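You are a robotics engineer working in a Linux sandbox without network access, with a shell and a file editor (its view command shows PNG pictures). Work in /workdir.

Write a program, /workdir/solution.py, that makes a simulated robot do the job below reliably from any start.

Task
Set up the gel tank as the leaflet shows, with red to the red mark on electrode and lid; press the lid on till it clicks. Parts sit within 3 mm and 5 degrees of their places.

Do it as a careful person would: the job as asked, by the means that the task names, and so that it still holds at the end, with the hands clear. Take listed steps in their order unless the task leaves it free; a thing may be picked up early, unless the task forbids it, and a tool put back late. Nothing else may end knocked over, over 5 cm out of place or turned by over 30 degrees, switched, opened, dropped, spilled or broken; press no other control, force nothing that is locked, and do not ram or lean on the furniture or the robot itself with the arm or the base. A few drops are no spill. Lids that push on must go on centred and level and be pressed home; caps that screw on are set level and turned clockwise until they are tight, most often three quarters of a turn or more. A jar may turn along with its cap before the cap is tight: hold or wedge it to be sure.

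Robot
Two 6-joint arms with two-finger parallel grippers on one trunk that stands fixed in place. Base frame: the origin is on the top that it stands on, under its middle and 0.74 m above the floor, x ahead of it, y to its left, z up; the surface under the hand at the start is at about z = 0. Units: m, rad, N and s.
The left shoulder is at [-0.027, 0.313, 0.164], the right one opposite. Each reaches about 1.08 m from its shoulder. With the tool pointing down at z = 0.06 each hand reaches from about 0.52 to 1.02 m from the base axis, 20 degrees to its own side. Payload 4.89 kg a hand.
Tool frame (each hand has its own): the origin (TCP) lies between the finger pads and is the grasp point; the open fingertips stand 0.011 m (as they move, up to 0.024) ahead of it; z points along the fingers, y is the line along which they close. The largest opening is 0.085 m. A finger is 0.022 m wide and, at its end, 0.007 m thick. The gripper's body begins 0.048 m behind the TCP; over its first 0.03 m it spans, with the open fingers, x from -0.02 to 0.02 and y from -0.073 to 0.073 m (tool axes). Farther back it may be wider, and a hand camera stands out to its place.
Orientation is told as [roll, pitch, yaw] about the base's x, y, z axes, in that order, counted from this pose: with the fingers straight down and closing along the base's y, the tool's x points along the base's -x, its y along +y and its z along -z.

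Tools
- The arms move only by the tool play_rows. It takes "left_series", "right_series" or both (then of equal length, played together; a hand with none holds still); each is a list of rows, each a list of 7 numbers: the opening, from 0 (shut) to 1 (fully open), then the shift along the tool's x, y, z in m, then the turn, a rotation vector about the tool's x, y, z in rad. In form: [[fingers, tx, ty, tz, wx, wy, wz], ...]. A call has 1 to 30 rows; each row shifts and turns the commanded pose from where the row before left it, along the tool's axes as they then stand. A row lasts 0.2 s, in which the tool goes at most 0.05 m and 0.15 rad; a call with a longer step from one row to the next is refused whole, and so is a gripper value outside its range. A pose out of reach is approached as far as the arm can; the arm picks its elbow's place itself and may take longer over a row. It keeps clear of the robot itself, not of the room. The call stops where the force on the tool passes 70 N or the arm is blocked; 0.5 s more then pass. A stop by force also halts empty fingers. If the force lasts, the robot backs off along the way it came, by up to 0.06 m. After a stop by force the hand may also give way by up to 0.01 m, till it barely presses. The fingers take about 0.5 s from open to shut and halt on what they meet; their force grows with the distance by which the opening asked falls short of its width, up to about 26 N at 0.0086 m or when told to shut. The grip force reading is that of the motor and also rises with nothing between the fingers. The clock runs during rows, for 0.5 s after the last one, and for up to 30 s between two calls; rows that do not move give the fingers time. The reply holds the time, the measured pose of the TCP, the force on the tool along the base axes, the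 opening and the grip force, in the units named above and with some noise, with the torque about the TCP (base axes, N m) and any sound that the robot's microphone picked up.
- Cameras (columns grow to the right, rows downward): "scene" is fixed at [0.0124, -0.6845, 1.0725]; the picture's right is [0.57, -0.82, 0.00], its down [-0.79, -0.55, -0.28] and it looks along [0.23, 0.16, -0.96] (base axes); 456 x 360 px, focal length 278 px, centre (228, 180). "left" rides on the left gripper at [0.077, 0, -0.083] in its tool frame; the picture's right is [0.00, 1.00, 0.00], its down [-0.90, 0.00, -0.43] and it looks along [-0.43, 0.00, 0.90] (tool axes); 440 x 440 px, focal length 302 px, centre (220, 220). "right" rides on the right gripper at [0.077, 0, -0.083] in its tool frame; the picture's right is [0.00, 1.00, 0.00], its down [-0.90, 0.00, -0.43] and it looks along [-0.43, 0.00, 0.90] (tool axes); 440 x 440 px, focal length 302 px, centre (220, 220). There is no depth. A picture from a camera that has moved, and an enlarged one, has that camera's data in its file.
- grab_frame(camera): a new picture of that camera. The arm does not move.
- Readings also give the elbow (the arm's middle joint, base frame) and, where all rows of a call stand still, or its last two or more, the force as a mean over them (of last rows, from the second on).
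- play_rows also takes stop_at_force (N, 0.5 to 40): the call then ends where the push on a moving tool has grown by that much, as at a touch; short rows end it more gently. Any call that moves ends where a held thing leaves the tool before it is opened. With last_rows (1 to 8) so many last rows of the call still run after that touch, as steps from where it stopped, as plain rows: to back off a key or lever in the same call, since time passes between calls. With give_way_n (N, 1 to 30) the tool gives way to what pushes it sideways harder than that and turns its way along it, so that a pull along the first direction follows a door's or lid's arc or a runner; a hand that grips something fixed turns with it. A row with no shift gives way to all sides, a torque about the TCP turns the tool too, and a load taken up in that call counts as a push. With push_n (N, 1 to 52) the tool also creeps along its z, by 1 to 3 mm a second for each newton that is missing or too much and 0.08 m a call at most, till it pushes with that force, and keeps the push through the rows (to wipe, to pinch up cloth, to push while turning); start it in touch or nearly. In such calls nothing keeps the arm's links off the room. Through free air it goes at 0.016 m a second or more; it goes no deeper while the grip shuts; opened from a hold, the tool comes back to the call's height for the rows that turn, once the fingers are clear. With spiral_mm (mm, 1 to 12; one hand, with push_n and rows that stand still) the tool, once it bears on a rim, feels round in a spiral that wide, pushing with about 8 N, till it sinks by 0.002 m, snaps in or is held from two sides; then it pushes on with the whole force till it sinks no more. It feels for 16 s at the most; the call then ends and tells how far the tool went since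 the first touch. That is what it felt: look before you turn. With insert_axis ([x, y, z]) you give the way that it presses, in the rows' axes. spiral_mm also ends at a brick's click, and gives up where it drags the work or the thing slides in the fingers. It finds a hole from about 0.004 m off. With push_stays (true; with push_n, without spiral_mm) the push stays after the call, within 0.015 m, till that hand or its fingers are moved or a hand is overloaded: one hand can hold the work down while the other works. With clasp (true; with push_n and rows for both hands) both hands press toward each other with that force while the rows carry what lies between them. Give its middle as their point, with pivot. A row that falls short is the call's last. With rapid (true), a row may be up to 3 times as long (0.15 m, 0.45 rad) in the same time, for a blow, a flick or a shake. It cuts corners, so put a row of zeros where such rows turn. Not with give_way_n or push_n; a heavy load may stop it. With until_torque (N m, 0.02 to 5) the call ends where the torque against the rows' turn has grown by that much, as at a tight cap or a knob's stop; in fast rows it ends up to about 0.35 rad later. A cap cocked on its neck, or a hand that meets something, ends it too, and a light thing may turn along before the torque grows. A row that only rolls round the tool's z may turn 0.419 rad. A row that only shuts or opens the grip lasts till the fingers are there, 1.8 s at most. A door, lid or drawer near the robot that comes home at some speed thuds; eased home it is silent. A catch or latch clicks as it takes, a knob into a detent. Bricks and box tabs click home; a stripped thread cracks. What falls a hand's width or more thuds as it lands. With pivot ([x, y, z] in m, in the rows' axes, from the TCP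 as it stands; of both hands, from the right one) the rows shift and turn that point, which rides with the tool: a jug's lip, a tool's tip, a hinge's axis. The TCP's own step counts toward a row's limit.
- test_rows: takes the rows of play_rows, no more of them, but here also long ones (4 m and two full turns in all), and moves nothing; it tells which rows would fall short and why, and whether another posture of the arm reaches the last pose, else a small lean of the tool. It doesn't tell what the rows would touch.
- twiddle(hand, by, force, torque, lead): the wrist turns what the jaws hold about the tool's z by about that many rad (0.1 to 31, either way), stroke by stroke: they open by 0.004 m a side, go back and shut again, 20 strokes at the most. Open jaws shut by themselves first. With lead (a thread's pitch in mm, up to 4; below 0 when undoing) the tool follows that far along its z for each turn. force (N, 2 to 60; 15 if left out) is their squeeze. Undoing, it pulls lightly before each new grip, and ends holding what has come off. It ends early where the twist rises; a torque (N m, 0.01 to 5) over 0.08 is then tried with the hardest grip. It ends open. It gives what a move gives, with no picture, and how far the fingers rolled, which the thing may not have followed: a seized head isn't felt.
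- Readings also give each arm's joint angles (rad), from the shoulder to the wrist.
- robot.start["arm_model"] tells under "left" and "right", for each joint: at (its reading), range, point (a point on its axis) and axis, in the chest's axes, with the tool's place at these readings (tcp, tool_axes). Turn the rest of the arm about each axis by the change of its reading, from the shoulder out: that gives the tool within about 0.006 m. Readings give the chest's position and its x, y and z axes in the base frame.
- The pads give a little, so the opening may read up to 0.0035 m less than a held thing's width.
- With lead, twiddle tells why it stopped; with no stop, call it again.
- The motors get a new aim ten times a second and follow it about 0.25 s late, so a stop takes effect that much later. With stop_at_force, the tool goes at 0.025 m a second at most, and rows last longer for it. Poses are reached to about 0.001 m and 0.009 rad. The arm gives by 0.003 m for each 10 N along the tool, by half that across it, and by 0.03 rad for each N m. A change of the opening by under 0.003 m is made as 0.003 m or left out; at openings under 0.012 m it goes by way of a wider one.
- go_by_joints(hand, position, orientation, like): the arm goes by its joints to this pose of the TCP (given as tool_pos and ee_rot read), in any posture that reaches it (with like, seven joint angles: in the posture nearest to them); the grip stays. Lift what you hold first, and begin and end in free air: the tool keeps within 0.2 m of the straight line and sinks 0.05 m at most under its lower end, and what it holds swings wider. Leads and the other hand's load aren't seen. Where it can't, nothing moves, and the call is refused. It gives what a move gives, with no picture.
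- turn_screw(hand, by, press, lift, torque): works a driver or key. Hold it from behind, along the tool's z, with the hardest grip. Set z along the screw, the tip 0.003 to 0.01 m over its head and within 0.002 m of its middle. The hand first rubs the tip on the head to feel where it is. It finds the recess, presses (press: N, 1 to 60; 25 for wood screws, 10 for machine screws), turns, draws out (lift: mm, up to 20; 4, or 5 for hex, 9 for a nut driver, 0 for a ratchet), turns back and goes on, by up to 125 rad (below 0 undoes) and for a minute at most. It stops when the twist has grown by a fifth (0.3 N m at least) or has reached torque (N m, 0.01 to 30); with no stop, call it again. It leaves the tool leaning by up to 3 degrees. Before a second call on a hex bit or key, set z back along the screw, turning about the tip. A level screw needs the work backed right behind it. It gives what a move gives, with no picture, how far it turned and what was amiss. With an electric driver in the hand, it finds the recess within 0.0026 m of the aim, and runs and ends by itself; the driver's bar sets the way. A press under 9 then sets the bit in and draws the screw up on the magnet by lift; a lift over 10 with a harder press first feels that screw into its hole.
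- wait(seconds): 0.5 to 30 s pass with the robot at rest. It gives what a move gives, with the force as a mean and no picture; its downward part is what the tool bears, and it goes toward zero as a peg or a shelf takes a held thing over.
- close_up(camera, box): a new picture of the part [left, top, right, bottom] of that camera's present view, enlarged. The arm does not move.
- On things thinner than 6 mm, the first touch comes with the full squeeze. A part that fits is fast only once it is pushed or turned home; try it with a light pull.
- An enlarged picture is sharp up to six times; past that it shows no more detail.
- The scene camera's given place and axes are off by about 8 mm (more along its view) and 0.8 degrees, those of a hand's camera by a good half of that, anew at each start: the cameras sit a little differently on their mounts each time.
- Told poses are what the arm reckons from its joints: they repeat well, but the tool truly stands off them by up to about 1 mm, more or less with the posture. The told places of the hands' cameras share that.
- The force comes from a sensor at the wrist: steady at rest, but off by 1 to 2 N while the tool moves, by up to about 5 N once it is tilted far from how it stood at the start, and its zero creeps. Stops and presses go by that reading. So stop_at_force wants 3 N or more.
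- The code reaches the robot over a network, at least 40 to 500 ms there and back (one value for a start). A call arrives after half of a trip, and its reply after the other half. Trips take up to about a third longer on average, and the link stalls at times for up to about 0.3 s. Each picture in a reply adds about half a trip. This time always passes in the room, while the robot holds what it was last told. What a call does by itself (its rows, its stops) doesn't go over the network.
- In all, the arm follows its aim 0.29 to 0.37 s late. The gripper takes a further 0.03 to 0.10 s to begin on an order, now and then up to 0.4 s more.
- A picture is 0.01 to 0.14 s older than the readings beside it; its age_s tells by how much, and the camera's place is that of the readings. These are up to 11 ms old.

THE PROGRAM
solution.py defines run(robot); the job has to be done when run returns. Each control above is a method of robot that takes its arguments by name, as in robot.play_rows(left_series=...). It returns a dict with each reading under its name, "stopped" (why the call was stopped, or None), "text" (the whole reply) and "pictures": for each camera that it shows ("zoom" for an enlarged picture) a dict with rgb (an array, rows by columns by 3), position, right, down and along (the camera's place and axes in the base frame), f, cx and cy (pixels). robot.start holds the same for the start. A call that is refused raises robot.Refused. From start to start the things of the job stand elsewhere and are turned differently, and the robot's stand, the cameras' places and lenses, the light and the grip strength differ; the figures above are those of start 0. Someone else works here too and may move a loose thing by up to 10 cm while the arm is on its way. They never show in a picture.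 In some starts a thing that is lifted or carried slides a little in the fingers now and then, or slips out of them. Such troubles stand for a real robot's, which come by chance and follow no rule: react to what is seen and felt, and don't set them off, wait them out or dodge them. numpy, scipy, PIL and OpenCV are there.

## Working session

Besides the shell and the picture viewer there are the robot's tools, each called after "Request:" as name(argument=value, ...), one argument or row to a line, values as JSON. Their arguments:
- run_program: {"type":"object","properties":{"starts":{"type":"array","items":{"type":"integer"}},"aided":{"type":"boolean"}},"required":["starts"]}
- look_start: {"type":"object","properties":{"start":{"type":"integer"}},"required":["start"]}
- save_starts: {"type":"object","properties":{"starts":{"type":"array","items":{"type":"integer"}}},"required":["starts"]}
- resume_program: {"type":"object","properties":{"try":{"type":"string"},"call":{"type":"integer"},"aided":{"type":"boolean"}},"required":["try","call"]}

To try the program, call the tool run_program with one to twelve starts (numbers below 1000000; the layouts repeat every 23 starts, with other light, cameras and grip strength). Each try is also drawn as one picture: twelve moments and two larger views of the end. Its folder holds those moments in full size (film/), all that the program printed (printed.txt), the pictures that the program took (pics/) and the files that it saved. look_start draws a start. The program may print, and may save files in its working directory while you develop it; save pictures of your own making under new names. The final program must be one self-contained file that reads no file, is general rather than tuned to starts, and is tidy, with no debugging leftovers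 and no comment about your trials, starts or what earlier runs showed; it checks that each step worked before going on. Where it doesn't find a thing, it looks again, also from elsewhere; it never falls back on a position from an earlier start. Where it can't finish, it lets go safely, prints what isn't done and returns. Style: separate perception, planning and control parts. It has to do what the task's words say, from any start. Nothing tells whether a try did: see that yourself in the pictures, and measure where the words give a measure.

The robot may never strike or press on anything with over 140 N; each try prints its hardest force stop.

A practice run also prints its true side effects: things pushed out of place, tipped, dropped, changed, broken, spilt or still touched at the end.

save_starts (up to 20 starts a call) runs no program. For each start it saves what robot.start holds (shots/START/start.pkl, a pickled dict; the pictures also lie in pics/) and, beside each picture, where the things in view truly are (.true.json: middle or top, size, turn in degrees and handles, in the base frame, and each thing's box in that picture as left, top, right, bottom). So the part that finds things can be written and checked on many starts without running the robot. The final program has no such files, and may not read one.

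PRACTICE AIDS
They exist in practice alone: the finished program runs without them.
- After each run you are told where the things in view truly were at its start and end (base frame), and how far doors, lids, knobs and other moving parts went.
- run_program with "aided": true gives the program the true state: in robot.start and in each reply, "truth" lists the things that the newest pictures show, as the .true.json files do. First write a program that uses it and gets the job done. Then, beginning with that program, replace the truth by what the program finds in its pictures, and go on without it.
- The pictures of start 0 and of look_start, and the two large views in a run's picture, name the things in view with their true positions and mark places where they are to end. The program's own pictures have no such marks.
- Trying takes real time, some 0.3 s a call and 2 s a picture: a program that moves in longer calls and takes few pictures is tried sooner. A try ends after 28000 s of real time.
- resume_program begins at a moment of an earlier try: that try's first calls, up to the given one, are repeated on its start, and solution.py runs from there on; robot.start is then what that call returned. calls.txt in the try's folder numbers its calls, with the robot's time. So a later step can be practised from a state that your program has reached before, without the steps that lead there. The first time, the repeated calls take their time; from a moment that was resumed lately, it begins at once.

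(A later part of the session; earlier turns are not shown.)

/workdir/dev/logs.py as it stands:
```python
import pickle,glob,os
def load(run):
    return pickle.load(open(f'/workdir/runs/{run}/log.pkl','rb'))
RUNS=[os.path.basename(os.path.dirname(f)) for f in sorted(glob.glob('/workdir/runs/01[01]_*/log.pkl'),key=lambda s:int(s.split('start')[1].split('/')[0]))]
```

```bash
cd /workdir; cat src/45_planner*
```

```text
# ---------------------------------------------------------------------------
# Planning: grasps, paths and viewpoints
# ---------------------------------------------------------------------------

MAST = placed(np.vstack([beads((-0.01, 0, 0.05), (-0.16, 0, 0.80), 0.06, 13),
                         beads((0, -0.02, 0.08), (0, 0.02, 0.08), 0.09, 2),
                         beads((-0.16, 0, 0.85), (-0.08, 0, 1.0), 0.12, 3)]), np.eye(4))
FULL_OPENING = 0.085
UNSEEN_HEIGHT = 0.29    # nothing on the bench is taller
TRAVEL_HEIGHT = 0.09    # the hand and its load keep over this where they can
ROOMY = 0.035           # more clearance than this earns nothing
TIGHT = 0.005           # less clearance than this rules a pose out
FINGER_ROOM = 0.0018    # what the fingers keep from the things beside a part
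STANDOFF = 0.05         # the hand comes to a part, and leaves it, along its fingers from this far
LIFT = 0.05
BEST_MERIT = 0.073


@cache
def load_beads(shape):
    """Spheres that fill a part, in its own frame."""
    middle, half = shape.bounds
    radius = np.clip(half.min(), 0.008, 0.014)
    inner = np.maximum(half - 0.8 * radius, 0)
    grid = np.array(list(itertools.product(*(np.linspace(-h, h, int(np.ceil(h / 0.013)) + 1) for h in inner))))
    filled = gap_to_boxes((middle + grid[:, None], 0.0), np.eye(4), shape.solids) < 0.8 * radius
    return np.c_[middle + grid, np.full(len(grid), radius)][filled]


def backed_off(tool, distance=STANDOFF):
    return tool @ frame((0.0, 0.0, -distance))


def touching(points, pose, boxes):
    """Indices of the points that have no finger's room from boxes given in a frame."""
    local, found = carry(inverse(pose), points).T.copy(), []
    for middle, half in boxes:
        near = np.arange(len(points))
        for axis in (1, 0, 2):
            near = near[np.abs(local[axis, near] - middle[axis]) < half[axis] + FINGER_ROOM]
        outside = np.maximum(np.abs(local[:, near].T - middle) - half, 0)
        found.append(near[np.linalg.norm(outside, axis=1) < FINGER_ROOM])
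    return np.concatenate(found) if found else []


@dataclass
class Grasps:
    """All ways of closing the fingers on one piece of a part."""
    frames: np.ndarray      # the tool in the part's frame
    families: np.ndarray    # alike but for their depth
    firmness: np.ndarray    # 0 to 1, by the area that the pads bear on
    levers: np.ndarray      # from the middle of that area to the part's middle


def fingertip_places(pinch, axes):
    """Families of places, from the piece's middle, for fingertips that are turned like the axes."""
    half, (across, _, along) = pinch.piece[1], axes.T
    extent, thin = np.abs(along) @ half, half.argmin()
    for side in np.arange(-40, 41, 5) * MM:
        yield side * across + np.arange(-extent, extent + 0.01, 1.5 * MM)[:, None] * along
    if thin != pinch.axis and abs(along[thin]) > 0.45:
        # A plate that lies on its face leaves room only for the fingertips' lower corners.
        down, long = np.eye(3)[thin] * np.sign(along[thin]), 3 - thin - pinch.axis
        corner = 11 * MM * across * np.sign(np.round(across @ down, 6))
        for place in np.arange(-half[long] + 1.5 * MM, half[long], 2 * MM):
            yield [(half[thin] - MM) * down + place * np.eye(3)[long] - corner]


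@cache
def grasps_on(shape, pinch):
    middle, half = pinch.piece
    closing, found = np.eye(3)[pinch.axis], []
    pad = np.array(list(itertools.product(np.arange(-10.5, 11), [0], -np.arange(0.5, 28)))) * MM
    for angle in np.radians(np.arange(0, 360, 7.5)):
        along = rot(pinch.axis, angle) @ np.roll(closing, 1)
        axes = np.c_[np.cross(closing, along), closing, along]
        for tips in map(np.array, fingertip_places(pinch, axes)):
            points, family = tips[:, None] + pad @ axes.T, len(found)
            bearing = (np.abs(points) < half).all(axis=2)
            areas = bearing.sum(axis=1)
            for i in np.flatnonzero((areas >= 13) & ~bearing[:, pad[:, 2] < -0.026].any(axis=1)):
                found.append((frame(middle + tips[i] - finger_reach(pinch.width) * along, axes), family,
                              np.sqrt(min(areas[i] / 420, 1)) - 1e-5 * areas[i],
                              shape.bounds[0] - middle - points[i, bearing[i]].mean(axis=0)))
    columns = [np.array(column) for column in zip(*found)]
    fingers = np.vstack([finger_beads(pinch.opening), finger_beads(pinch.width, 2.5 * MM)])
    free = gap_to_boxes(placed(fingers, columns[0]), np.eye(4), shape.solids) > FINGER_ROOM
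    return Grasps(*(column[free] for column in columns))


@dataclass
class Move:
    """One way to take a part and set it down."""
    pinch: Pinch
    grasp: np.ndarray       # the tool in the part's frame
    goal: np.ndarray        # the part's frame when it has been set down
    merit: float
    drop: float = 0.0       # how far over that the fingers may have to let go


def looking_at(target, distance, axes, camera):
    """The tool frame with these axes whose camera has the target in its picture's middle."""
    camera = frame(axes=axes) @ camera
    return frame(target - distance * camera[:3, 2] - camera[:3, 3], axes)


class Planner:
    """Plans for the working hand among the things whose places are known."""

    def __init__(self, hand, idle, places):
        self.hand, self.idle, self.arm, self.places = hand, idle, hand.arm, places
        self.barred = []        # tool frames that turned out not to work
        self.random = np.random.default_rng(0)

    def idle_body(self):
        return join(*self.idle.arm.body(self.idle.posture, self.idle.gap).values())

    def clearance(self, q, gap, load=None, close=False):
        """Free space round the arm in each posture; -1 where the joints can't take it.

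        The load is given as spheres in the base frame. With close, the fingers and
        the load are not held off the bench and the job's small things.
        """
        q = np.atleast_2d(q)
        result = np.full(len(q), -1.0)
        valid = self.arm.slack(q) > 0.04
        if not valid.any():
            return result
        body = self.arm.body(q[valid], gap)
        end = body["hand"]
        if load is not None:
            end = join(end, (np.broadcast_to(load[0], (len(q),) + load[0].shape[1:])[valid], load[1]))
        outer = join(end, body["wrist"], body["fore"])
        moving = join(outer, body["upper"])
        bulky = outer[1] > (0.025 if close else 0.0)
        exposed = outer[0][:, bulky], outer[1][bulky]
        gaps = [gap_between(join(end, body["wrist"]), body["foot"]), gap_between(end, body["upper"]),
                gap_between((end[0][:, 4:], end[1][4:]), body["fore"]), gap_between(moving, MAST),
                gap_between(moving, self.idle_body()) - 0.015, gap_to_bench(exposed)]
        gaps += [gap_to_boxes(exposed, pose, [SHAPES[thing].bounds])
                 for thing, pose in self.places.items() if thing != "leaflet"]
        if "leaflet" in self.places:
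            gaps.append(gap_to_leaflet(moving, self.places["leaflet"]))
        else:
            gaps.append(gap_to_bench(outer) - UNSEEN_HEIGHT + ROOMY)
        result[valid] = np.min(gaps, axis=0)
        return result

    def room(self, tools, gap, load=None, close=False):
        return self.clearance(self.arm.postures(tools), gap, load, close)

    def path(self, goal, load=None):
        """Tool frames that lead to the goal clear of everything, or None.

        The load is given as spheres in the tool's frame.
        """
        arm, gap, start = self.arm, self.hand.opening, self.hand.posture
        end = arm.postures(goal)[0]
        if not np.isfinite(end).all():
            return None
        riding = hand_beads(gap) if load is None else np.vstack([hand_beads(gap), load])

        def room(q):
            return self.clearance(q, gap, None if load is None else placed(load, arm.tools(q)))

        def sweep(stops):
            return np.vstack([np.linspace(a, b, int(np.abs(b - a).max() / 0.035) + 2)[1:]
                              for a, b in zip(stops[:-1], stops[1:])])

        def cost(stops):
            q = sweep(stops)
            tools = arm.tools(q)
            spots = np.vstack([self.hand.aim[:3, 3], tools[:, :3, 3]])
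            strides = np.linalg.norm(np.diff(spots, axis=0), axis=1)
            due = np.minimum(ends[0] + 0.2 * np.linalg.norm(spots[1:] - spots[0], axis=1),
                             ends[1] + 0.2 * np.linalg.norm(spots[1:] - spots[-1], axis=1))
            free = room(q)
            if (free < np.minimum(due - 0.003, TIGHT)).any():
                return np.inf
            short = max(np.max(np.minimum(due, ROOMY) - free) - 0.003, 0)
            low = np.maximum(TRAVEL_HEIGHT - gap_to_bench(placed(riding, tools)), 0) @ strides
            return 60 * short + 80 * low + 0.004 * len(q) + strides.sum()

        def lifted(q, height):
            """The posture with the hand raised, and nearer to the shoulder if need be."""
            tool = raised(arm.tools(q)[0], height)
            inward = unit((arm.shoulder - tool[:3, 3]) * (1, 1, 0))
            options = arm.postures([frame(inward * d) @ tool for d in np.arange(0, 0.3, 0.02)])
            return options[np.argmax(arm.slack(options) > 0.05)]

        def routes():
            yield [start, end]
            for height in (0.04, 0.1, 0.2, 0.32):
                for a, b in ((height, 0), (0, height), (height, height)):
                    yield [start, lifted(start, a), lifted(end, b), end]
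            for _ in range(250):
                a, b = (lifted(q, self.random.choice((0, 0.03, 0.08, 0.15, 0.25))) for q in (start, end))
                via = a + (b - a) * self.random.uniform(0.1, 0.9)
                yield [start, a, via + self.random.normal(0, (0.3, 0.3, 0.4, 0.3, 0.1, 0.4)), b, end]

        ends = room(np.array([start, end]))
        if ends[1] < -0.004:
            return None
        best, least = None, np.inf
        for count, stops in enumerate(routes()):
            value = cost(stops) if np.isfinite(stops).all() else np.inf
            if value < least:
                best, least = stops, value
            if least < (0.25 if count < 12 else 1.5 + count / 40):
                break
        if best is None:
            return None
        tools, kept = arm.tools(sweep(best)), [self.hand.aim]
        for tool, following in zip(tools[:-1], tools[1:]):
            distance, angle = apart(kept[-1], following)
            if distance > 0.045 or angle > 0.14:
                kept.append(tool)
        return kept[1:] + [goal]

    def headroom(self, thing, goal):
        """How far over a goal the part has to be to pass over all that stands near it."""
        hull = carry(goal, SHAPES[thing].hull)
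        tops = [carry(pose, SHAPES[other].hull)[:, 2].max() for other, pose in self.places.items()
                if other not in (thing, "leaflet")
                and gap_to_boxes((hull[None], 0.0), pose, [SHAPES[other].bounds])[0] < 0.03]
        return max(max(tops, default=0.0) + 0.02 - hull[:, 2].min(), 0.035)

    def fitting(self, thing, pinch, pose):
        """Which grasps on a part at a pose come from above and have room for the fingers, all the way in."""
        tools, hull = pose @ grasps_on(SHAPES[thing], pinch).frames, carry(pose, SHAPES[thing].hull)
        level = min(floor_under(thing, pose, self.places), hull[:, 2].min())
        obstacles = []
        for other, place in self.places.items():
            solids = SHAPES[other].solids
            if other not in (thing, "leaflet") and gap_to_boxes((hull[None], 0.0), place, solids)[0] < 0.16:
                tops = np.array([carry(place, corners(box))[:, 2].max() for box in solids])
                obstacles.append((place, np.array(solids)[tops > level + 0.002], tops.max()))
        free = tools[:, 2, 2] < -0.49
        for gap, back in [(pinch.width, 0.0)] + [(pinch.opening, back) for back in np.arange(0, STANDOFF, 0.007)]:
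            fingers = placed(finger_beads(gap), backed_off(tools[free], back))[0]
            able = fingers[..., 2].min(axis=1) > level + 0.6 * MM
            for place, boxes, top in obstacles:
                rows, columns = np.nonzero((fingers[..., 2] < top + FINGER_ROOM) & able[:, None])
                able[rows[touching(fingers[rows, columns], place, boxes)]] = False
            free[free] = able
        return free

    def room_at(self, thing, pinch, grasps, pose, height):
        """The arm's least clearance while it takes or leaves a part at a pose, for each grasp."""
        tools = pose @ grasps
        rooms = [self.room(tools, pinch.opening, close=True), self.room(backed_off(tools), pinch.opening, close=True)]
        for rise in (0.5 * height, height):
            load = placed(load_beads(SHAPES[thing]), raised(pose, rise))
            rooms.append(self.room(raised(tools, rise), pinch.width, load, close=True) + 0.003)
        for barred in self.barred:
            like = ((np.linalg.norm(tools[:, :3, 3] - barred[:3, 3], axis=1) < 0.012)
                    & (np.einsum("nij,ij->n", tools[:, :3, :3], barred[:3, :3]) > 2.95))
            rooms.append(np.where(like, -1.0, 1.0))
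        return np.min(rooms, axis=0)

    def can_grip(self, thing):
        """Whether the hand can close on a part where it is."""
        pose = self.places[thing]
        for pinch in SHAPES[thing].pinches:
            grasps = grasps_on(SHAPES[thing], pinch).frames[self.fitting(thing, pinch, pose)]
            grasps = grasps[::len(grasps) // 100 + 1]
            if len(grasps) and any((self.room_at(thing, pinch, grasps @ turn, pose, LIFT) > TIGHT).any()
                                   for turn in (UPRIGHT, HALF_TURN)):
                return True
        return False

    def blocker(self, thing):
        """A part that must go before this one can be gripped; None if none must, or that won't help."""
        hull, rest = (carry(self.places[thing], SHAPES[thing].hull)[None], 0.0), dict(self.places)
        near = sorted((other for other in SEATS if other not in (thing, "carrier")),
                      key=lambda other: gap_to_boxes(hull, rest[other], SHAPES[other].solids)[0])
        for other in [None] + near[:4]:
            rest.pop(other, None)
            if Planner(self.hand, self.idle, rest).can_grip(thing):
                return other
        return None

    def best_move(self, thing, pose, goals, memo=None):
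        """The best way to bring a part from a pose to one of the goals in one go, or None."""
        shape, best, memo = SHAPES[thing], None, {} if memo is None else memo

        def fits(pinch, place):
            key = pinch, place.tobytes()
            if key not in memo:
                memo[key] = self.fitting(thing, pinch, place)
            return memo[key]

        for pinch, goal in itertools.product(shape.pinches, goals):
            if best and best.merit > BEST_MERIT - pinch.penalty:
                continue
            options = grasps_on(shape, pinch)
            merits = 0.02 * options.firmness - pinch.penalty
            for place in (pose, goal):
                tilt = np.arccos(np.clip(-options.frames[:, :3, 2] @ place[2, :3], -1, 1))
                merits = merits - 0.012 * tilt - 0.12 * np.linalg.norm(options.levers @ place[:2, :3].T, axis=1)
            order = np.argsort(-merits)
            order = order[(fits(pinch, pose) & fits(pinch, goal))[order]]
            order = order[np.sort(np.unique(options.families[order], return_index=True)[1])][:90]
            if not len(order):
                continue
            grasps = np.concatenate([options.frames[order], options.frames[order] @ HALF_TURN])
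            merits, room = np.tile(merits[order], 2), self.room_at(thing, pinch, grasps, pose, LIFT)
            able = room > TIGHT
            if able.any():
                there = self.room_at(thing, pinch, grasps[able], goal, self.headroom(thing, goal))
                room[able] = np.minimum(room[able], there)
            first, second = self.arm.postures(pose @ grasps), self.arm.postures(goal @ grasps)
            merits += (np.minimum(room, ROOMY)
                       + 0.06 * np.minimum(np.minimum(self.arm.slack(first), self.arm.slack(second)), 0.3)
                       - 0.0006 * np.abs(first - second).max(axis=1)
                       - 0.0003 * np.abs(first - self.hand.posture).max(axis=1))
            i = np.argmax(np.where(room > TIGHT, merits, -np.inf))
            if room[i] > TIGHT and (best is None or merits[i] > best.merit):
                best = Move(pinch, grasps[i], goal, merits[i])
        return best

    def move_to_seat(self, thing, pose, memo=None):
        """The best move into the part's seat; it lets go a little over it if it must."""
        seats = SHAPES[thing].alike(seat_of(thing, self.places["tank"]))
        for drop in (0.0, 0.004, 0.008):
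            move = self.best_move(thing, pose, [raised(seat, drop) for seat in seats], memo)
            if move:
                return Move(move.pinch, move.grasp, raised(move.goal, -drop), move.merit - 2 * drop, drop)
        return None

    def stopovers(self, thing, near, bare):
        """Poses in which a part can be put down on the bare bench, the nearer ones first."""
        shape, found = SHAPES[thing], []
        rim = np.array([(x, y, 0) for x in np.linspace(-1, 1, 9) for y in np.linspace(-1, 1, 5)])
        for _ in range(1500):
            attitude = turned(2, self.random.uniform(-np.pi, np.pi)) @ shape.rests[self.random.integers(len(shape.rests))]
            hull = carry(attitude, shape.hull)
            spot = near[:2] + self.random.normal(0, self.random.choice((0.03, 0.12, 0.25)), 2)
            pose = frame((*spot - hull[:, :2].mean(axis=0), self.places["tank"][2, 3] - hull[:, 2].min())) @ attitude
            heading = turned(2, np.arctan2(-attitude[0, 1], attitude[1, 1]))
            half = np.ptp(carry(inverse(heading), hull), axis=0) / 2 + 0.025
            footprint = (*spot, 0.0) + carry(heading, rim * half)
            if 0.27 < np.linalg.norm(spot - self.arm.shoulder[:2]) < 0.8 and bare(footprint).all() and all(
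                    gap_to_boxes((footprint[None], 0.0), place, [SHAPES[other].bounds])[0] > 0.005
                    for other, place in self.places.items() if other != thing):
                found.append(pose)
        found = found[:60]
        return sorted(found, key=lambda pose: np.linalg.norm(pose[:2, 3] - near[:2]))

    def move_to_stopover(self, thing, pose, home, bare):
        """The best move to the part's first place, or one on the bench, from which its seat is well reached."""
        best, least, memo = None, -np.inf, {}
        vacant = all(gap_to_boxes(placed(load_beads(SHAPES[thing]), home), self.places[other], SHAPES[other].solids)[0] > 0
                     for other in SEATS)
        for stop in [home] * vacant + self.stopovers(thing, pose[:3, 3], bare):
            first = self.best_move(thing, pose, SHAPES[thing].alike(stop), memo)
            if first and first.merit > least:
                second = self.move_to_seat(thing, first.goal, memo)
                merit = min(first.merit, second.merit) if second else first.merit - 1
                merit -= 0.03 * apart(pose, stop)[0]
                if merit > least:
                    best, least = first, merit
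            if least > 0.045:
                break
        return best

    def sight(self, tools, points):
        """Which points the hand's camera sees from each tool frame, with the fingers open."""
        tools = np.reshape(tools, (-1, 4, 4))
        cameras = tools @ self.hand.camera
        rays = points[None] - cameras[:, None, :3, 3]
        local = rays @ cameras[:, :3, :3]
        u, v = (local[..., i] / np.maximum(local[..., 2], 1e-3) for i in (0, 1))
        seen = (np.maximum(np.abs(u), np.abs(v)) < 0.92 * self.hand.field) & (
            (v < 0.1) | (np.abs(u) < np.minimum(0.28, 0.55 - 0.7 * v)))
        body = self.arm.body(self.arm.postures(tools), FULL_OPENING)
        length, rays = np.linalg.norm(rays, axis=-1), unit(rays)
        for centres, radii in (body["foot"], body["upper"], self.idle_body(), MAST):
            towards = centres - cameras[:, None, :3, 3]
            along = rays @ towards.transpose(0, 2, 1)
            near = (towards ** 2).sum(-1)[:, None] - along ** 2 < radii ** 2
            seen &= ~(near & (along > 0) & (along < length[..., None])).any(axis=2)
        if "leaflet" in self.places:
            for t in np.linspace(0.3, 0.95, 8):
                spots = cameras[:, None, :3, 3] + rays * (length * t)[..., None]
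                gaps = gap_to_leaflet((spots.reshape(-1, 1, 3), 0.0), self.places["leaflet"])
                seen &= gaps.reshape(seen.shape) > 0.003
        return seen

    def viewpoints(self, points, distance, axes, taken=(), load=None):
        """Tool frames that show the points, best if turned like the axes and away from views taken."""
        target, heading = points.mean(axis=0), yaw_of(axes @ DOWN)
        like = looking_at(target, distance, axes, self.hand.camera)
        tools = np.array([like] + [
            looking_at(target, distance * far, rot(2, heading + yaw) @ rot(1, pitch) @ rot(0, roll) @ DOWN,
                       self.hand.camera)
            for yaw, pitch, roll, far in itertools.product(
                np.radians(np.arange(0, 360, 30)), (0.45, 0.2, 0.0, -0.2), (0.0, 0.3, -0.3), (1.0, 1.35))])
        room = self.room(tools, self.hand.opening, None if load is None else placed(load, tools))
        able = (room > 2 * TIGHT) & (gap_to_bench(placed(hand_beads(FULL_OPENING), tools)) > TRAVEL_HEIGHT)
        tools, room = tools[able], room[able]
        if not len(tools):
            return []
        cost = (np.array([0.1 * angle + 0.5 * far for far, angle in (apart(like, tool) for tool in tools)])
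                + 1.5 * (1 - self.sight(tools, points).mean(axis=1))
                + 8 * (ROOMY - np.minimum(room, ROOMY))
                + 0.5 * (0.25 - np.minimum(self.arm.slack(self.arm.postures(tools)), 0.25)))
        rays = unit((tools @ self.hand.camera)[:, :3, 3] - target)
        for spot in taken:
            cost += 1.2 * np.maximum(0.6 - np.linalg.norm(rays - unit(spot - target), axis=1), 0)
        return list(tools[np.argsort(cost)[:6]])

    def overview(self, tools, cells):
        """How well, from 0 to 1, each tool frame's camera shows the cells from above."""
        cameras = (np.reshape(tools, (-1, 4, 4)) @ self.hand.camera)[:, :3, 3]
        steep = unit(cameras[:, None] - cells[None])[..., 2]
        return self.sight(tools, cells) * np.clip((steep - 0.72) / 0.12, 0, 1)

    def lookouts(self, cells, weights, taken, load=None):
        """High tool frames, those that show most of the weighted cells from above first."""
        arm = self.arm
        tools = np.array([
            frame(arm.shoulder * (1, 1, 0) + rot(2, heading) @ (reach, arm.side * OFFSET, 0.43),
                  rot(2, heading + spin) @ rot(1, pitch) @ DOWN)
            for heading, reach, spin, pitch in itertools.product(
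                np.radians(np.arange(-125, 126, 25)), (0.30, 0.45, 0.60), (0.0, 1.4, -1.4, 2.8, -2.8), (0.45, 0.2))])
        tools = tools[self.room(tools, FULL_OPENING, None if load is None else placed(load, tools)) > ROOMY]
        if not len(tools):
            return []
        cameras = (tools @ self.hand.camera)[:, :3, 3]
        gain = self.overview(tools, cells) @ weights
        gain /= 1 + 0.06 * np.abs(arm.postures(tools) - self.hand.posture).max(axis=1)
        for spot in taken:
            gain *= np.clip(np.linalg.norm(cameras - spot, axis=1) / 0.12, 0.1, 1)
        return list(tools[np.argsort(-gain)[:6]])
```

```bash
cd /workdir; cat src/60_job*; cat dev/build.sh; ls dev
```

```text
class Setback(Exception):
    """A step did not go as planned; it can be tried again."""


class Stuck(Exception):
    """The job cannot go on."""


@dataclass
class Hold:
    """A part between the fingers."""
    thing: str
    pinch: Pinch
    part: np.ndarray        # the part in the tool's frame
    origin: np.ndarray      # where it was taken from

    @property
    def load(self):
        spheres = load_beads(SHAPES[self.thing])
        return np.c_[carry(self.part, spheres[:, :3]), spheres[:, 3]]


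def disc(middle, radius):
    """Points on and round a spot on the bench."""
    return (middle[0], middle[1], 0.02) + np.array([(0, 0, 0)] + [(x, y, 0) for x, y in circle(0, radius)])


class Job:
    """Looks over the bench and puts the parts into the tank with the nearer hand."""

    ATTEMPTS = 14
    TOUCH = 10.0            # N, for setting a part down
    PRESS = 55.0            # N, the most that the lid is pressed with
    NUDGES = ((0, 0), (0, 0), (1.3, 0), (-1.3, 0), (0, 1.3), (0, -1.3))   # mm, from try to try

    def __init__(self, robot):
        camera = camera_frame(robot.start["pictures"]["scene"])
        self.focus = camera[:3, 3] - camera[:3, 2] * camera[2, 3] / camera[2, 2]
        names = ("left", "right") if self.focus[1] > 0 else ("right", "left")
        self.hand, self.idle = (Hand(robot, name) for name in names)
        self.scene, self.hold, self.clicked = Scene(), None, False
        self.places, self.homes, self.attempts = self.scene.places, {}, Counter()
        self.planner = Planner(self.hand, self.idle, self.places)

    # -- moving and looking --

    @property
    def load(self):
        return self.hold and self.hold.load

    def guard(self, stopped):
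        """Passes on why a call stopped, unless the held part has been lost."""
        if self.hold and self.hand.gap < 0.0012:
            thing, spot = self.hold.thing, self.hand.pose[:3, 3]
            far = np.linalg.norm((spot - self.hold.origin[:3, 3])[:2]) > 0.05
            self.places[thing] = flat_frame(*spot[:2]) if far else self.hold.origin
            self.hold = None
            raise Setback(f"the {thing} slipped out of the fingers")
        return stopped

    def travel(self, goal):
        """Brings the hand to a tool frame through free air; False if it can't."""
        for _ in range(2):
            path = self.planner.path(goal, self.load)
            if path is None:
                return False
            if not self.guard(self.hand.follow(path)):
                return True
            self.guard(self.hand.wait())
        return False

    def picture(self, points=None, past_load=False):
        """A picture from where the hand is; with past_load, what it holds is masked out."""
        hand, hold = self.hand, self.hold
        load = [carry(hold.part, SHAPES[hold.thing].hull)] if hold and past_load else []
        links = hand.arm.body(hand.posture, hand.gap)
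        centres, radii = join(links["foot"], links["upper"], self.planner.idle_body())
        return Picture(hand.shoot(points), self.scene.eye, hand.pose, hand.gap, (centres[0], radii), load)

    def look(self, points, distance, taken=(), heading=None, pitch=0.35):
        """A list with a picture of the points, from another side than those taken."""
        if not self.hold:
            self.hand.opening = FULL_OPENING
        heading = yaw_of(self.hand.pose[:3, :3] @ DOWN) if heading is None else heading
        axes, spots = rot(2, heading) @ rot(1, pitch) @ DOWN, [picture.camera[:3, 3] for picture in taken]
        for tool in self.planner.viewpoints(points, distance, axes, spots, self.load):
            if self.travel(tool):
                return [self.picture(points, past_load=True)]
        return []

    def look_round(self, points, distance, count):
        pictures = []
        for _ in range(count):
            pictures += self.look(points, distance, pictures)
        return pictures

    def outline(self, thing, margin=0.0):
        """Corners of a box round a thing at its known place."""
        return carry(self.places[thing], corners(SHAPES[thing].bounds + [[0], [margin]]))

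    def roam(self, middle, reach, count):
        """Pictures from high up, each from where most of the bench that is still unseen shows."""
        ticks = np.arange(-0.75, 0.76, 0.05)
        cells = middle + np.array(list(itertools.product(ticks, ticks, [0.02])))
        weights = np.exp(-(np.linalg.norm(cells - middle, axis=1) / reach) ** 4)
        cells, weights, taken = cells[weights > 0.02], weights[weights > 0.02], []
        for _ in range(count):
            if any(self.travel(tool) for tool in self.planner.lookouts(cells, weights, taken, self.load)):
                picture = self.picture(past_load=True)
                weights = weights * (1 - 0.85 * self.planner.overview(self.hand.pose, cells)[0])
                taken.append(picture.camera[:3, 3])
                yield picture

    # -- getting to know the bench --

    def get_ready(self):
        """Lifts both hands over all that stands on the bench, and draws the idle arm in."""
        for hand in (self.hand, self.idle):
            hand.opening = FULL_OPENING
            hand.follow([raised(hand.aim, max(UNSEEN_HEIGHT + 0.09 - hand.aim[2, 3], 0))])
        arm, posture = self.idle.arm, self.idle.posture
        self.idle.follow(arm.tools(np.linspace(posture, arm.drawn_up(posture), 12)[1:]))

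    def survey(self):
        """Finds all things of the job."""
        scene, pictures, lookouts = self.scene, [], self.roam(self.focus, 0.5, 14)

        def look_out():
            picture = next(lookouts, None)
            if picture is None:
                raise Stuck("not all things of the job were found")
            scene.eye.whites.append(bench_white(picture.rgb))
            pictures.append(picture)

        def seek(thing, radius, check):
            while not (scene.find(thing, pictures, self.focus, radius, leeway=0.08) and check(thing, pictures)):
                self.places.pop(thing, None)
                look_out()

        for _ in range(3):
            look_out()
        seek("leaflet", 0.45, self.check_from_above)
        seek("tank", 0.65, self.calibrate)
        scene.confirm("leaflet", pictures, flat(0.004, 0.02))
        for thing in ("plate rack", "comb rack", "lid", "carrier"):
            seek(thing, 0.7, self.check_closely)

    def check_from_above(self, thing, pictures):
        """Makes sure of a large thing with more pictures from high up."""
        middle = self.places.pop(thing)[:3, 3]
        pictures += self.roam(middle, 0.22, 2)
        return self.scene.find(thing, pictures, middle, 0.35)

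    def calibrate(self, thing, pictures):
        """Looks at the tank from all sides, near and far, to learn how the camera sits."""
        points, views = self.outline(thing, 0.01), []
        outward = self.places[thing][:3, 3] - self.hand.arm.shoulder
        for turn, pitch, distance in ((-1.9, 0.3, 0.33), (-1.7, 0.0, 0.2), (0.0, 0.2, 0.25),
                                      (1.7, 0.0, 0.2), (1.9, 0.3, 0.33)):
            views += self.look(points, distance, (), np.arctan2(outward[1], outward[0]) + turn, pitch)
        pictures += views
        return len(views) > 2 and self.scene.calibrate(views)

    def check_closely(self, thing, pictures):
        """Makes sure of a thing from near by; of a rack, also of what stands in it."""
        views = []
        for _ in range(3):
            views += self.look(self.outline(thing, 0.04), 0.3, views)
            if views and (self.scene.fill_rack(thing, views) if thing in RACKS
                          else self.scene.find(thing, views, self.places[thing][:3, 3], 0.15)):
                return True
        pictures += views
        return False

    def check_tank(self):
        """Pictures of the tank from two sides; if it has been moved, it is first found again."""
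        pictures = self.look_round(self.outline("tank"), 0.26, 2)
        if self.clicked or self.scene.confirm("tank", pictures, flat(0.003, 0.015)):
            return pictures
        self.search_for("tank")
        return self.look_round(self.outline("tank"), 0.26, 2)

    def search_for(self, thing):
        """Looks about a thing's last known place, and then farther off, till it is found."""
        scene, middle = self.scene, self.places[thing][:3, 3] * (1, 1, 0)

        def found(radius):
            if SHAPES[thing].probes and scene.find(thing, pictures, middle, radius):
                return self.check_closely(thing, [])
            return (thing != "tank" and scene.hunt(thing, pictures, middle, radius)
                    and scene.settle(thing, self.look_round(self.outline(thing, 0.01), 0.22, 3)))

        pictures = self.look(disc(middle, 0.12), 0.34)
        for radius, distance in ((0.12, 0.34), (0.12, 0.3), (0.2, 0.44), (0.2, 0.44)):
            pictures += self.look(disc(middle, radius), distance, pictures)
            if pictures and found(radius + 0.1):
                return
        for picture in self.roam(middle, 0.4, 6):
            pictures.append(picture)
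            if found(0.5):
                return
        raise Stuck(f"the {thing} was not found again")

    # -- handling a part --

    def plan(self, thing, aside):
        """How to bring a part to its seat if it is due, or else to a place from which it can be."""
        pose = self.places[thing]
        move = not aside and thing in self.scene.due() and self.planner.move_to_seat(thing, pose)
        if move:
            return move, True
        bare = self.scene.bare(list(self.roam(pose[:3, 3] * (1, 1, 0), 0.3, 2)), pose[:3, 3])
        move = self.planner.move_to_stopover(thing, pose, self.homes.get(thing, pose), bare)
        if not move:
            self.planner.barred.clear()
            raise Setback(f"the {thing} can't be reached")
        return move, False

    def take(self, thing, move):
        """Checks a part's place from close by, grips it and lifts it."""
        hand, planned = self.hand, self.places[thing]
        hand.opening = move.pinch.opening
        if not self.travel(backed_off(planned @ move.grasp)):
            self.planner.barred.append(planned @ move.grasp)
            raise Setback(f"the way to the {thing} is not free")
        if not self.scene.confirm(thing, [self.picture(self.outline(thing, 0.005))], flat(0.002, 0.03)):
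            self.planner.barred.append(planned @ move.grasp)
            raise Setback(f"the {thing} is not where it was")
        tool = self.places[thing] @ move.grasp
        hand.line(backed_off(tool))
        stopped = hand.line(tool, 0.005, stop_at_force=7) or hand.true_up()
        if stopped and apart(hand.pose, tool)[0] > 0.003:
            self.planner.barred.append(tool)
            self.step_back()
            raise Setback(f"the hand did not get down to the {thing}")
        hand.set_opening(move.pinch.width + 0.004)
        floor = floor_under(thing, self.places[thing], self.places)
        if gap_to_bench(placed(finger_beads(move.pinch.width), tool))[0] < floor + 0.0035:
            self.feel_for_floor()
        hand.set_opening(0.0)
        if abs(hand.gap - move.pinch.width) > 0.002:
            self.let_go(move.pinch)
            raise Setback(f"the fingers missed the {thing}")
        self.hold = Hold(thing, move.pinch, inverse(move.grasp), self.places.pop(thing))
        self.homes.setdefault(thing, self.hold.origin)
        if self.guard(hand.line(raised(hand.aim, LIFT), 0.012)):
            self.planner.barred.append(tool)
            raise Setback(f"the {thing} did not come free")

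    def feel_for_floor(self):
        """Sets the fingertips just over what a flat part lies on, so that they get all of its edge."""
        hand = self.hand
        hand.line(raised(hand.aim, -0.006), 0.001, stop_at_force=4)
        hand.line(raised(hand.pose, 0.0008))

    def step_back(self):
        """Draws the hand back along its fingers."""
        goal = backed_off(self.hand.aim)
        for _ in range(2):
            if not self.hand.line(goal, 0.012):
                break

    def let_go(self, pinch):
        hand = self.hand
        hand.line(hand.pose)
        hand.set_opening(pinch.opening)
        self.hold = None
        self.step_back()

    def hover(self, goal):
        """Carries the held part to over a goal, and measures how it now sits in the fingers."""
        hand, hold = self.hand, self.hold
        if not self.travel(raised(goal @ inverse(hold.part), self.planner.headroom(hold.thing, goal))):
            self.planner.barred.append(goal @ inverse(hold.part))
            raise Setback(f"the {hold.thing} can't be brought over its place")
        guess = hand.pose @ hold.part
        pictures = [self.picture()]
        if SHAPES[hold.thing].bounds[1].max() < 0.04:
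            pictures.append(self.picture(carry(guess, SHAPES[hold.thing].hull)))
        sighting = self.scene.in_hand(hold.thing, hold.pinch, guess, pictures)
        self.guard(hand.wait())
        if sighting.support < 0.45:
            raise Setback(f"the {hold.thing} does not sit in the fingers as it should")
        hold.part = inverse(pictures[0].tool) @ sighting.pose
        return pictures[0]

    def lower(self, goal):
        """Lowers the held part onto a goal till it touches; gives how far over it that is."""
        hand, hold = self.hand, self.hold
        tool = goal @ inverse(hold.part)
        self.guard(hand.line(raised(tool, hand.aim[2, 3] - tool[2, 3])) or hand.true_up())
        self.guard(hand.line(raised(tool, -0.010), 0.004, stop_at_force=self.TOUCH))
        return hand.pose[2, 3] - tool[2, 3]

    def over_tank(self, seat):
        """Hovers over a seat, given in the tank's frame, and measures the tank; gives the seat."""
        for leeway in (0.0, 0.2, 0.3):
            picture = self.hover(self.places["tank"] @ seat)
            sighting = self.scene.tank_below(self.hold.thing, picture.tool @ self.hold.part, picture)
            if self.scene.accept("tank", sighting, leeway):
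                return self.places["tank"] @ seat
            self.check_tank()
        raise Setback("the tank does not show under the hand")

    def insert(self, move):
        """Sets the held part into its seat; lifts it and tries again where it catches."""
        hand, hold = self.hand, self.hold
        seat = inverse(self.places["tank"]) @ move.goal
        for count, (x, y) in enumerate(self.NUDGES):
            if count == 2:
                self.check_tank()
            goal = self.over_tank(seat)
            above, hand.sounds = hand.aim, ""
            height = self.lower(frame(self.places["tank"][:3, :3] @ (x, y, 0) * MM) @ goal)
            if hold.thing == "lid":
                home = self.clicked = self.press() if height < 0.008 else "snap" in hand.sounds
            else:
                home = -0.008 < height < max(0.005, move.drop + 0.002)
            if home:
                self.places[hold.thing] = goal
                self.let_go(hold.pinch)
                return
            self.guard(hand.line(raised(hand.aim, above[2, 3] - hand.aim[2, 3]), 0.012))
        raise Setback(f"the {hold.thing} does not go into its seat")

    def press(self):
        """Presses down on the lid, a little harder each time; True once it has clicked."""
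        hand = self.hand
        for _ in range(30):
            if "snap" in hand.sounds or hand.force[2] > self.PRESS or hand.line(raised(hand.aim, -0.0015)):
                break
        return "snap" in hand.sounds

    def set_down(self, goal):
        """Puts the held part down outside the tank."""
        hold = self.hold
        self.hover(goal)
        if self.lower(goal) < -0.008:
            self.guard(self.hand.line(raised(self.hand.aim, LIFT), 0.012))
            raise Setback(f"nothing bears the {hold.thing} there")
        self.places[hold.thing] = goal
        self.let_go(hold.pinch)

    def put_back(self):
        """Brings a part that is still held back to where it came from."""
        hold = self.hold
        if hold:
            try:
                self.travel(raised(hold.origin @ inverse(hold.part), LIFT))
                self.guard(self.hand.line(raised(self.hand.aim, -self.hand.aim[2, 3]), 0.004, stop_at_force=self.TOUCH))
            except Setback:
                return
            self.places[hold.thing] = self.hand.pose @ hold.part
            self.let_go(hold.pinch)

    def shift(self, thing, aside=False):
        """Moves a part once, and sees where it then is."""
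        scene = self.scene
        self.attempts[thing] += 1
        if self.attempts[thing] > self.ATTEMPTS:
            raise Stuck(f"the {thing} could not be put in")
        try:
            move, direct = self.plan(thing, aside)
            self.take(thing, move)
            if direct:
                self.insert(move)
            else:
                self.set_down(move.goal)
            if not (self.clicked or scene.confirm(thing, [self.picture(self.outline(thing, 0.01))],
                                                  (0.0008, 0.0008, 0.003, 0.02, 0.02, 0.02))):
                raise Setback(f"the {thing} is not where it was put")
        except Setback as setback:
            print(f"Looking again: {setback}.")
            self.put_back()
            self.search_for(thing)
        if self.clicked if thing == "lid" else scene.sits(thing):
            scene.seated.append(thing)

    def advance(self, thing):
        """Brings a part on its way; first clears what blocks it, undoing steps from the last on."""
        while other := self.planner.blocker(thing):
            if other in self.scene.seated:
                self.shift(self.scene.seated.pop(), aside=True)
            else:
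                self.shift(other)
        self.shift(thing)

    def inspect(self, things):
        """Looks the tank over from two sides; parts that do not sit right count as loose again."""
        scene, pictures = self.scene, self.check_tank()
        for thing in things:
            if not (scene.confirm(thing, pictures, loose(0.0015, 0.02)) and scene.sits(thing)):
                self.search_for(thing)
                if not scene.sits(thing):
                    scene.seated.remove(thing)
        return all(thing in scene.seated for thing in things)

    def do(self):
        """Goes through the leaflet's steps; the lid goes on once all else is seen to sit."""
        scene = self.scene
        self.get_ready()
        self.survey()
        while scene.due() != ["lid"] or not self.inspect(list(scene.seated)):
            self.advance(scene.due()[0])
        while scene.due():
            self.shift("lid")
        self.inspect(["lid"])

    def withdraw(self):
        """Puts down what is still held, and takes the hand clear of the work."""
        self.put_back()
        if "tank" in self.places:
            self.look(self.outline("tank"), 0.3)


def run(robot):
    job = Job(robot)
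    try:
        job.do()
    except (Stuck, Setback, robot.Refused) as reason:
        print(f"Stopped: {reason}.")
    job.withdraw()
    left = [thing for thing in SEATS if thing not in job.scene.seated]
    print(f"Not done: {', '.join(left)}." if left else "The gel tank is set up and its lid has clicked.")
#!/bin/bash
# usage: build.sh            -> final program
#        build.sh dev [expr] -> with logging wrapper; expr(r) gives the parts to drop on purpose
cd /workdir; cat src/*.py > solution.py
if [ "$1" = dev ]; then cat dev/wrap.py >> solution.py; echo "CHOOSE = lambda r: ${2:-[]}" >> solution.py; fi
python3 -c "exec(open('solution.py').read())" && wc -l solution.py
aided1.py
base0.py
brief.sh
build.sh
cal_010_start1.pkl
cal_010_start6.pkl
cal_011_start0.pkl
cal_011_start10.pkl
cal_011_start11.pkl
cal_011_start12.pkl
cal_011_start13.pkl
cal_011_start2.pkl
cal_011_start3.pkl
cal_011_start4.pkl
cal_011_start5.pkl
cal_011_start7.pkl
cal_011_start8.pkl
cal_011_start9.pkl
e1.py
e2.py
e3.py
e4.py
env.py
feas.py
lay.py
leaf.py
leaf2.py
logs.py
m.png
m1.png
m1.py
m2.png
m2.py
m3.png
m3.py
m4.png
m4.py
mast.py
meas.py
mont.py
mos.py
ortho.py
p1.py
p2.py
p3.py
p4.py
p5.py
p6.py
p7.py
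p8.py
p9.py
q.pkl
q2.pkl
q3.pkl
show.py
showlog.py
sub.py
t1.py
t10.py
t11.py
t12.py
t13.py
t14.py
t15.py
t16.py
t2.py
t3.py
t4.py
t5.py
t6.py
t7.py
t8.py
t9.py
wrap.py
```

```bash
cd /workdir; cat dev/wrap.py; cat dev/env.py; cat dev/show.py; cat dev/brief.sh; cat dev/sub.py
```

```text
# ======================= development wrapper (not part of the final program) =======================
import pickle, sys, time, traceback
np.set_printoptions(precision=1, suppress=True, linewidth=200)
_N = {'gel tank': 'tank', 'gel carrier': 'carrier', 'black electrode plate': 'black electrode',
      'red electrode plate': 'red electrode', 'purple well comb': 'purple comb', 'yellow well comb': 'yellow comb',
      'green well comb': 'green comb', 'safety lid': 'lid', 'gel tank leaflet': 'leaflet', 'casting gate': 'gate'}
_D = dict(log=[], truth=[], job=None, out=None, depth=0, t0=time.process_time(), dropped=set(), calls=0)


def _say(*a):
    j = _D['job']
    _D['out'].write('%6.1f ' % (j.hand.readings['clock'] if j else 0) + ' ' * _D['depth'] + ' '.join(str(x) for x in a) + '\n')
    _D['out'].flush()


def _err(thing, pose):
    mid = carry(pose, SHAPES[thing].bounds[0])
    c = [t for t in _D['truth'] if _N.get(t['name'], '?') in thing and 'rack' not in thing]
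    if not c: return ''
    t = min(c, key=lambda t: np.linalg.norm(t['centre'] - mid))
    return 'err %s yaw %.1f/%s tilt %.1f/%s' % ((mid - t['centre']) * 1e3, np.degrees(yaw_of(pose)), t['yaw'],
                                               np.degrees(np.arccos(np.clip(pose[2, 2], -1, 1))), t['tilt'])


class _Spy:
    def __init__(self, robot): self._r = robot

    def __getattr__(self, k):
        v = getattr(self._r, k)
        if not callable(v) or k == 'Refused': return v

        def call(**kw):
            o = v(**kw); _D['calls'] += 1
            if k in ('grab_frame', 'close_up'): _D['truth'] = o.get('truth', [])
            if o.get('stopped') or o.get('heard') or 'out of reach' in o.get('text', ''):
                h = _D['job'].hand.name
                _say('  #%d' % _D['calls'], k, 'STOP' if o.get('stopped') else '', str(o.get('stopped'))[:110] if o.get('stopped') else 'OUT OF REACH' if not o.get('heard') else '',
                     o.get('heard') or '', 'F', np.array(o[h + '_ft_force']), 'gap', o[h + '_finger_gap'])
            return o
        return call


def _trace(cls, name, show=lambda a, r: ''):
    f = getattr(cls, name)

    def g(self, *a, **k):
        _say('>', name, *[x for x in a if isinstance(x, str)], '#%d' % _D['calls']); _D['depth'] += 1
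        try:
            r = f(self, *a, **k)
            s = show(a, r)
            if s: _say('=', s)
            return r
        except (Setback, Stuck) as e:
            if not hasattr(e, 'told'): _say('!!', type(e).__name__, e); e.told = 1
            raise
        finally:
            _D['depth'] -= 1
    setattr(cls, name, g)


def _move(a, r):
    m, direct = r; j = _D['job']; sh = SHAPES[a[0]]
    return 'direct %s pinch %d merit %.3f drop %s tilt %.0f/%.0f tip %s' % (
        direct, sh.pinches.index(m.pinch), m.merit, m.drop, np.degrees(np.arccos(-(j.places[a[0]] @ m.grasp)[2, 2].clip(-1, 1))),
        np.degrees(np.arccos(-(m.goal @ m.grasp)[2, 2].clip(-1, 1))), carry(m.grasp, (0, 0, finger_reach(m.pinch.width))) * 1e3)


for _n in ('survey', 'shift', 'take', 'insert', 'set_down', 'put_back', 'search_for', 'inspect', 'press', 'withdraw', 'feel_for_floor', 'check_from_above', 'check_tank'):
    if hasattr(Job, _n): _trace(Job, _n)
_trace(Job, 'plan', _move)
_trace(Job, 'lower', lambda a, r: 'height %.1f' % (r * 1e3))
_trace(Job, 'check_closely', lambda a, r: str(r))
_trace(Job, 'calibrate', lambda a, r: '%s mount %s %s %s' % (r, _D['job'].scene.eye.mount[:3, 3] * 1e3, turn_vector(_D['job'].scene.eye.mount[:3, :3]) * 1e3, _err('tank', _D['job'].places['tank'])))
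_trace(Scene, 'hunt', lambda a, r: str(r))
_blocker = Planner.blocker


def _b(self, thing):
    r = _blocker(self, thing)
    if r: _say('BLOCKER of', thing, r)
    return r


Planner.blocker = _b
_accept, _in_hand, _picture, _travel, _sits, _fill = Scene.accept, Scene.in_hand, Job.picture, Job.travel, Scene.sits, Scene.fill_rack


def _a(self, thing, s, *a):
    old = self.places.get(thing); r = _accept(self, thing, s, *a)
    _say('accept' if r else 'REJECT', thing, '%.2f/%d' % (s.support, s.count),
         'moved %.1fmm %.1fdeg' % tuple(np.array(apart(old, s.pose)) * (1e3, 57.3)) if old is not None else 'at %s' % (s.pose[:3, 3] * 1e3), _err(thing, s.pose))
    return r


def _i(self, thing, pinch, guess, pictures):
    s = _in_hand(self, thing, pinch, guess, pictures); d = inverse(guess) @ s.pose; m = SHAPES[thing].bounds[0]
    _say('in hand', thing, '%.2f/%d' % (s.support, s.count), 'shift', (carry(d, m) - m) * 1e3, np.degrees(turn_vector(d[:3, :3])), _err(thing, s.pose))
    return s


def _p(self, points=None, **k):
    p = _picture(self, points, **k); f = sys._getframe(1); tags = []
    while f and len(tags) < 6:
        if f.f_code.co_name not in ('g', '<genexpr>', 'look_round', 'do', 'run'): tags.append(f.f_code.co_name)
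        f = f.f_back
    _D['log'].append(dict(tag='<'.join(tags[:3]), jpg=cv2.imencode('.png', p.rgb)[1], focal=p.focal, centre=p.centre, told=p.told, tool=p.tool, gap=p.gap, body=p.body, load=p.load,
                          truth=_D['truth'], places=dict(self.places), seated=list(self.scene.seated), clock=self.hand.readings['clock'], call=_D['calls'],
                          hold=self.hold and (self.hold.thing, self.hold.part), mount=p.eye.mount, whites=list(p.eye.whites), slack=p.eye.slack))
    _say('pic', len(_D['log']) - 1, tags[0])
    return p


def _t(self, goal):
    if self.hold and ('tank ' + self.hold.thing) in FORCED and 'tank' not in _D['dropped']:
        _D['dropped'].add('tank'); rs = np.random.default_rng(int(abs(self.focus[0]) * 1e6)); a = rs.uniform(0, 6.3)
        _say('FORCED WRONG TANK'); self.scene.note('tank', frame((.08 * np.cos(a), .08 * np.sin(a), 0)) @ self.places['tank'] @ turned(2, rs.normal(0, .2)))
    if self.hold and self.hold.thing in FORCED and self.hold.thing not in _D['dropped']:
        _D['dropped'].add(self.hold.thing); path = self.planner.path(goal, self.load)
        rs = np.random.default_rng(int(abs(self.focus[0]) * 1e6) + len(_D['dropped']))
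        k = int(len(path) * rs.uniform(0, 1) ** 1.5)
        _say('FORCED DROP', self.hold.thing, k, 'of', len(path), path[k][:3, 3] * 1e3)
        frames = [self.hand.aim]
        for tool in path[:k + 1]: frames += between(frames[-1], tool, 0.048, 0.145)
        if len(frames) > 3: self.hand.play(frames[1:-2])
        self.hand.opening = self.hold.pinch.width + 0.015; self.hand.play(frames[-2:] + frames[-1:] * 2)
        self.hand.set_opening(0.0); self.guard(None)
    r = _travel(self, goal)
    if not r: _say('NO TRAVEL to', goal[:3, 3] * 1e3, 'from', self.hand.pose[:3, 3] * 1e3)
    return r


def _s(self, thing):
    r = _sits(self, thing); m = SHAPES[thing].bounds[0]; seat = seat_of(thing, self.places['tank'])
    _say('sits' if r else 'NOT SEATED', thing, (carry(inverse(seat) @ self.places[thing], m) - m) * 1e3)
    return r


def _f(self, rack, pictures):
    old = self.places[rack]; r = _fill(self, rack, pictures)
    _say('fill', rack, r, (self.places[rack] - old)[:3, 3] * 1e3, [(k[:5], round(fit(k, self.places[k], pictures, flat(.001, .01), self.besides(k)).support, 2), _err(k, self.places[k])[:22]) for k in RACKS[rack][2] if r])
    return r


Scene.accept, Scene.in_hand, Job.picture, Job.travel, Scene.sits, Scene.fill_rack = _a, _i, _p, _t, _s, _f
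_init = Job.__init__


def _new(self, robot):
    _init(self, robot); _D['job'] = self


Job.__init__ = _new
_run = run


def run(robot):
    _D['out'] = open('trace.txt', 'w')
    FORCED[:] = CHOOSE(np.random.default_rng(int(abs(robot.start['pictures']['scene']['position'][0]) * 1e6)))
    try:
        _run(_Spy(robot))
        T = _D['truth']; tank = [t for t in T if t['name'] == 'gel tank']
        if tank:
            base = flat_frame(*tank[0]['centre'][:2], np.radians(tank[0]['yaw']))
            _say('END', [(_N.get(t['name']), (carry(inverse(base), t['centre']) * 1e3).round().tolist(), (t['yaw'] - tank[0]['yaw'] + 90) % 180 - 90, t['tilt']) for t in T if 'leaflet' not in t['name']])
    except Exception:
        _say(traceback.format_exc()); print(traceback.format_exc()[-600:])
    finally:
        _say('cpu %.0f calls %d pics %d' % (time.process_time() - _D['t0'], _D['calls'], len(_D['log'])))
        pickle.dump(_D['log'], open('log.pkl', 'wb'))


FORCED = []
import sys,time,pickle,glob;sys.path.insert(0,'/workdir/dev')
from logs import *
from mont import mont
for f in sorted(glob.glob('/workdir/src/*.py')):
    if int(f.split('/')[-1][:2])<=UPTO: exec(compile(open(f).read(),f,'exec'))
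np.set_printoptions(precision=2,suppress=True,linewidth=220)
NAMES={'gel tank':'tank','gel carrier':'carrier','black electrode plate':'black electrode','red electrode plate':'red electrode','purple well comb':'purple comb','yellow well comb':'yellow comb','green well comb':'green comb','safety lid':'lid','gel tank leaflet':'leaflet'}
ST0=pickle.load(open('/workdir/shots/0/start.pkl','rb'));ARMS={h:Arm(h,ST0) for h in('left','right')}
def toolof(r,h): return frame(r[h+'_tool_pos'],Rotation.from_euler('xyz',r[h+'_ee_rot']).as_matrix()@DOWN)
def picture(e,eye):
    r=e['readings'];h=e['cam'];o='left' if h=='right' else 'right'
    b=ARMS[h].body(np.delete(r[h+'_joint angles'],2),.085);c=ARMS[o].body(np.delete(r[o+'_joint angles'],2),.085)
    B=join(b['foot'],b['upper'],*c.values())
    return Picture(e['pic'],eye,toolof(r,h),r[h+'_finger_gap'],(B[0][0],B[1]))
def draw(p,things,outl=None,scale=1):
    im=p.rgb[...,::-1].copy();im[p.blind]=im[p.blind]//2+np.uint8([60,0,0])
    im=cv2.resize(im,None,fx=scale,fy=scale,interpolation=cv2.INTER_CUBIC)
    for t,pose in things.items():
        o=trace(p,SHAPES[t],pose,{k:v for k,v in things.items() if k!=t},.001)
        if o is None: continue
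        v,m=agreement(o.steps,o.weights,1.5*o.blur)
        for q,w in zip(o.pixels,v):
            cv2.circle(im,tuple((((q+.5)*scale-.5)*16).round().astype(int)),12,(0,255,0) if w>.5 else (0,255,255) if w>.2 else (0,0,255),-1,cv2.LINE_AA,4)
    return im
def err(a,b,sym=False):
    d=inverse(b)@a;y=np.degrees(yaw_of(d))
    if sym: y=(y+90)%180-90
    return np.r_[d[:3,3]*1e3,y]
def pic(e):
    eye=Eye();eye.whites,eye.mount,eye.slack=e['whites'],e['mount'],e['slack'];T=e['told']
    shot=dict(rgb=cv2.imdecode(e['jpg'],1),f=e['focal'],cx=e['centre'][0]+.5,cy=e['centre'][1]+.5,position=T[:3,3],right=T[:3,0],down=T[:3,1],along=T[:3,2])
    return Picture(shot,eye,e['tool'],e['gap'],e['body'],e.get('load',()))
def scene_of(e):
    s=Scene();s.eye=pic(e).eye;s.places.update(e['places']);s.seated=list(e['seated']);return s
UPTO=60;exec(open('/workdir/dev/env.py').read())
L=load(sys.argv[1]);ims=[]
for i in eval(sys.argv[2]):
    e=L[i];p=pic(e);T=dict(L[min(i+1,len(L)-1)]['places'])
    if e['hold']: T[e['hold'][0]]=e['tool']@e['hold'][1]
    im=draw(p,T if len(sys.argv)<6 else {},scale=440/p.rgb.shape[0]*float(sys.argv[4]) if len(sys.argv)>4 else 440/p.rgb.shape[0])
    cv2.putText(im,f"{i} {e['tag']}",(3,14),0,0.45,(0,0,255),1);ims.append(im)
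mont(ims,int(sys.argv[3]) if len(sys.argv)>3 else 4,'/workdir/dev/m.png')
#!/bin/bash
# usage: brief.sh RUNPREFIX   short view of the traces
for d in /workdir/runs/$1_start*; do echo "=== $(basename $d)"; grep -E "!!|FORCED|BLOCKER|direct False|pinch [1-9]|drop 0.0[0-9]|thud|END|cpu|REJECT|NO TRAVEL|Traceback|Error|NOT SEATED|force on the tool passed|blocked|out of reach|= False" $d/trace.txt | cut -c1-${2:-150} | sed 's/ play_rows STOP stopped//'; done
def sub(path, old, new, count=1):
    path='/workdir/src/'+path
    s=open(path).read()
    assert s.count(old)>=1, (path, old)
    assert count!=1 or s.count(old)==1, ('many', path, old)
    open(path,'w').write(s.replace(old,new))
```

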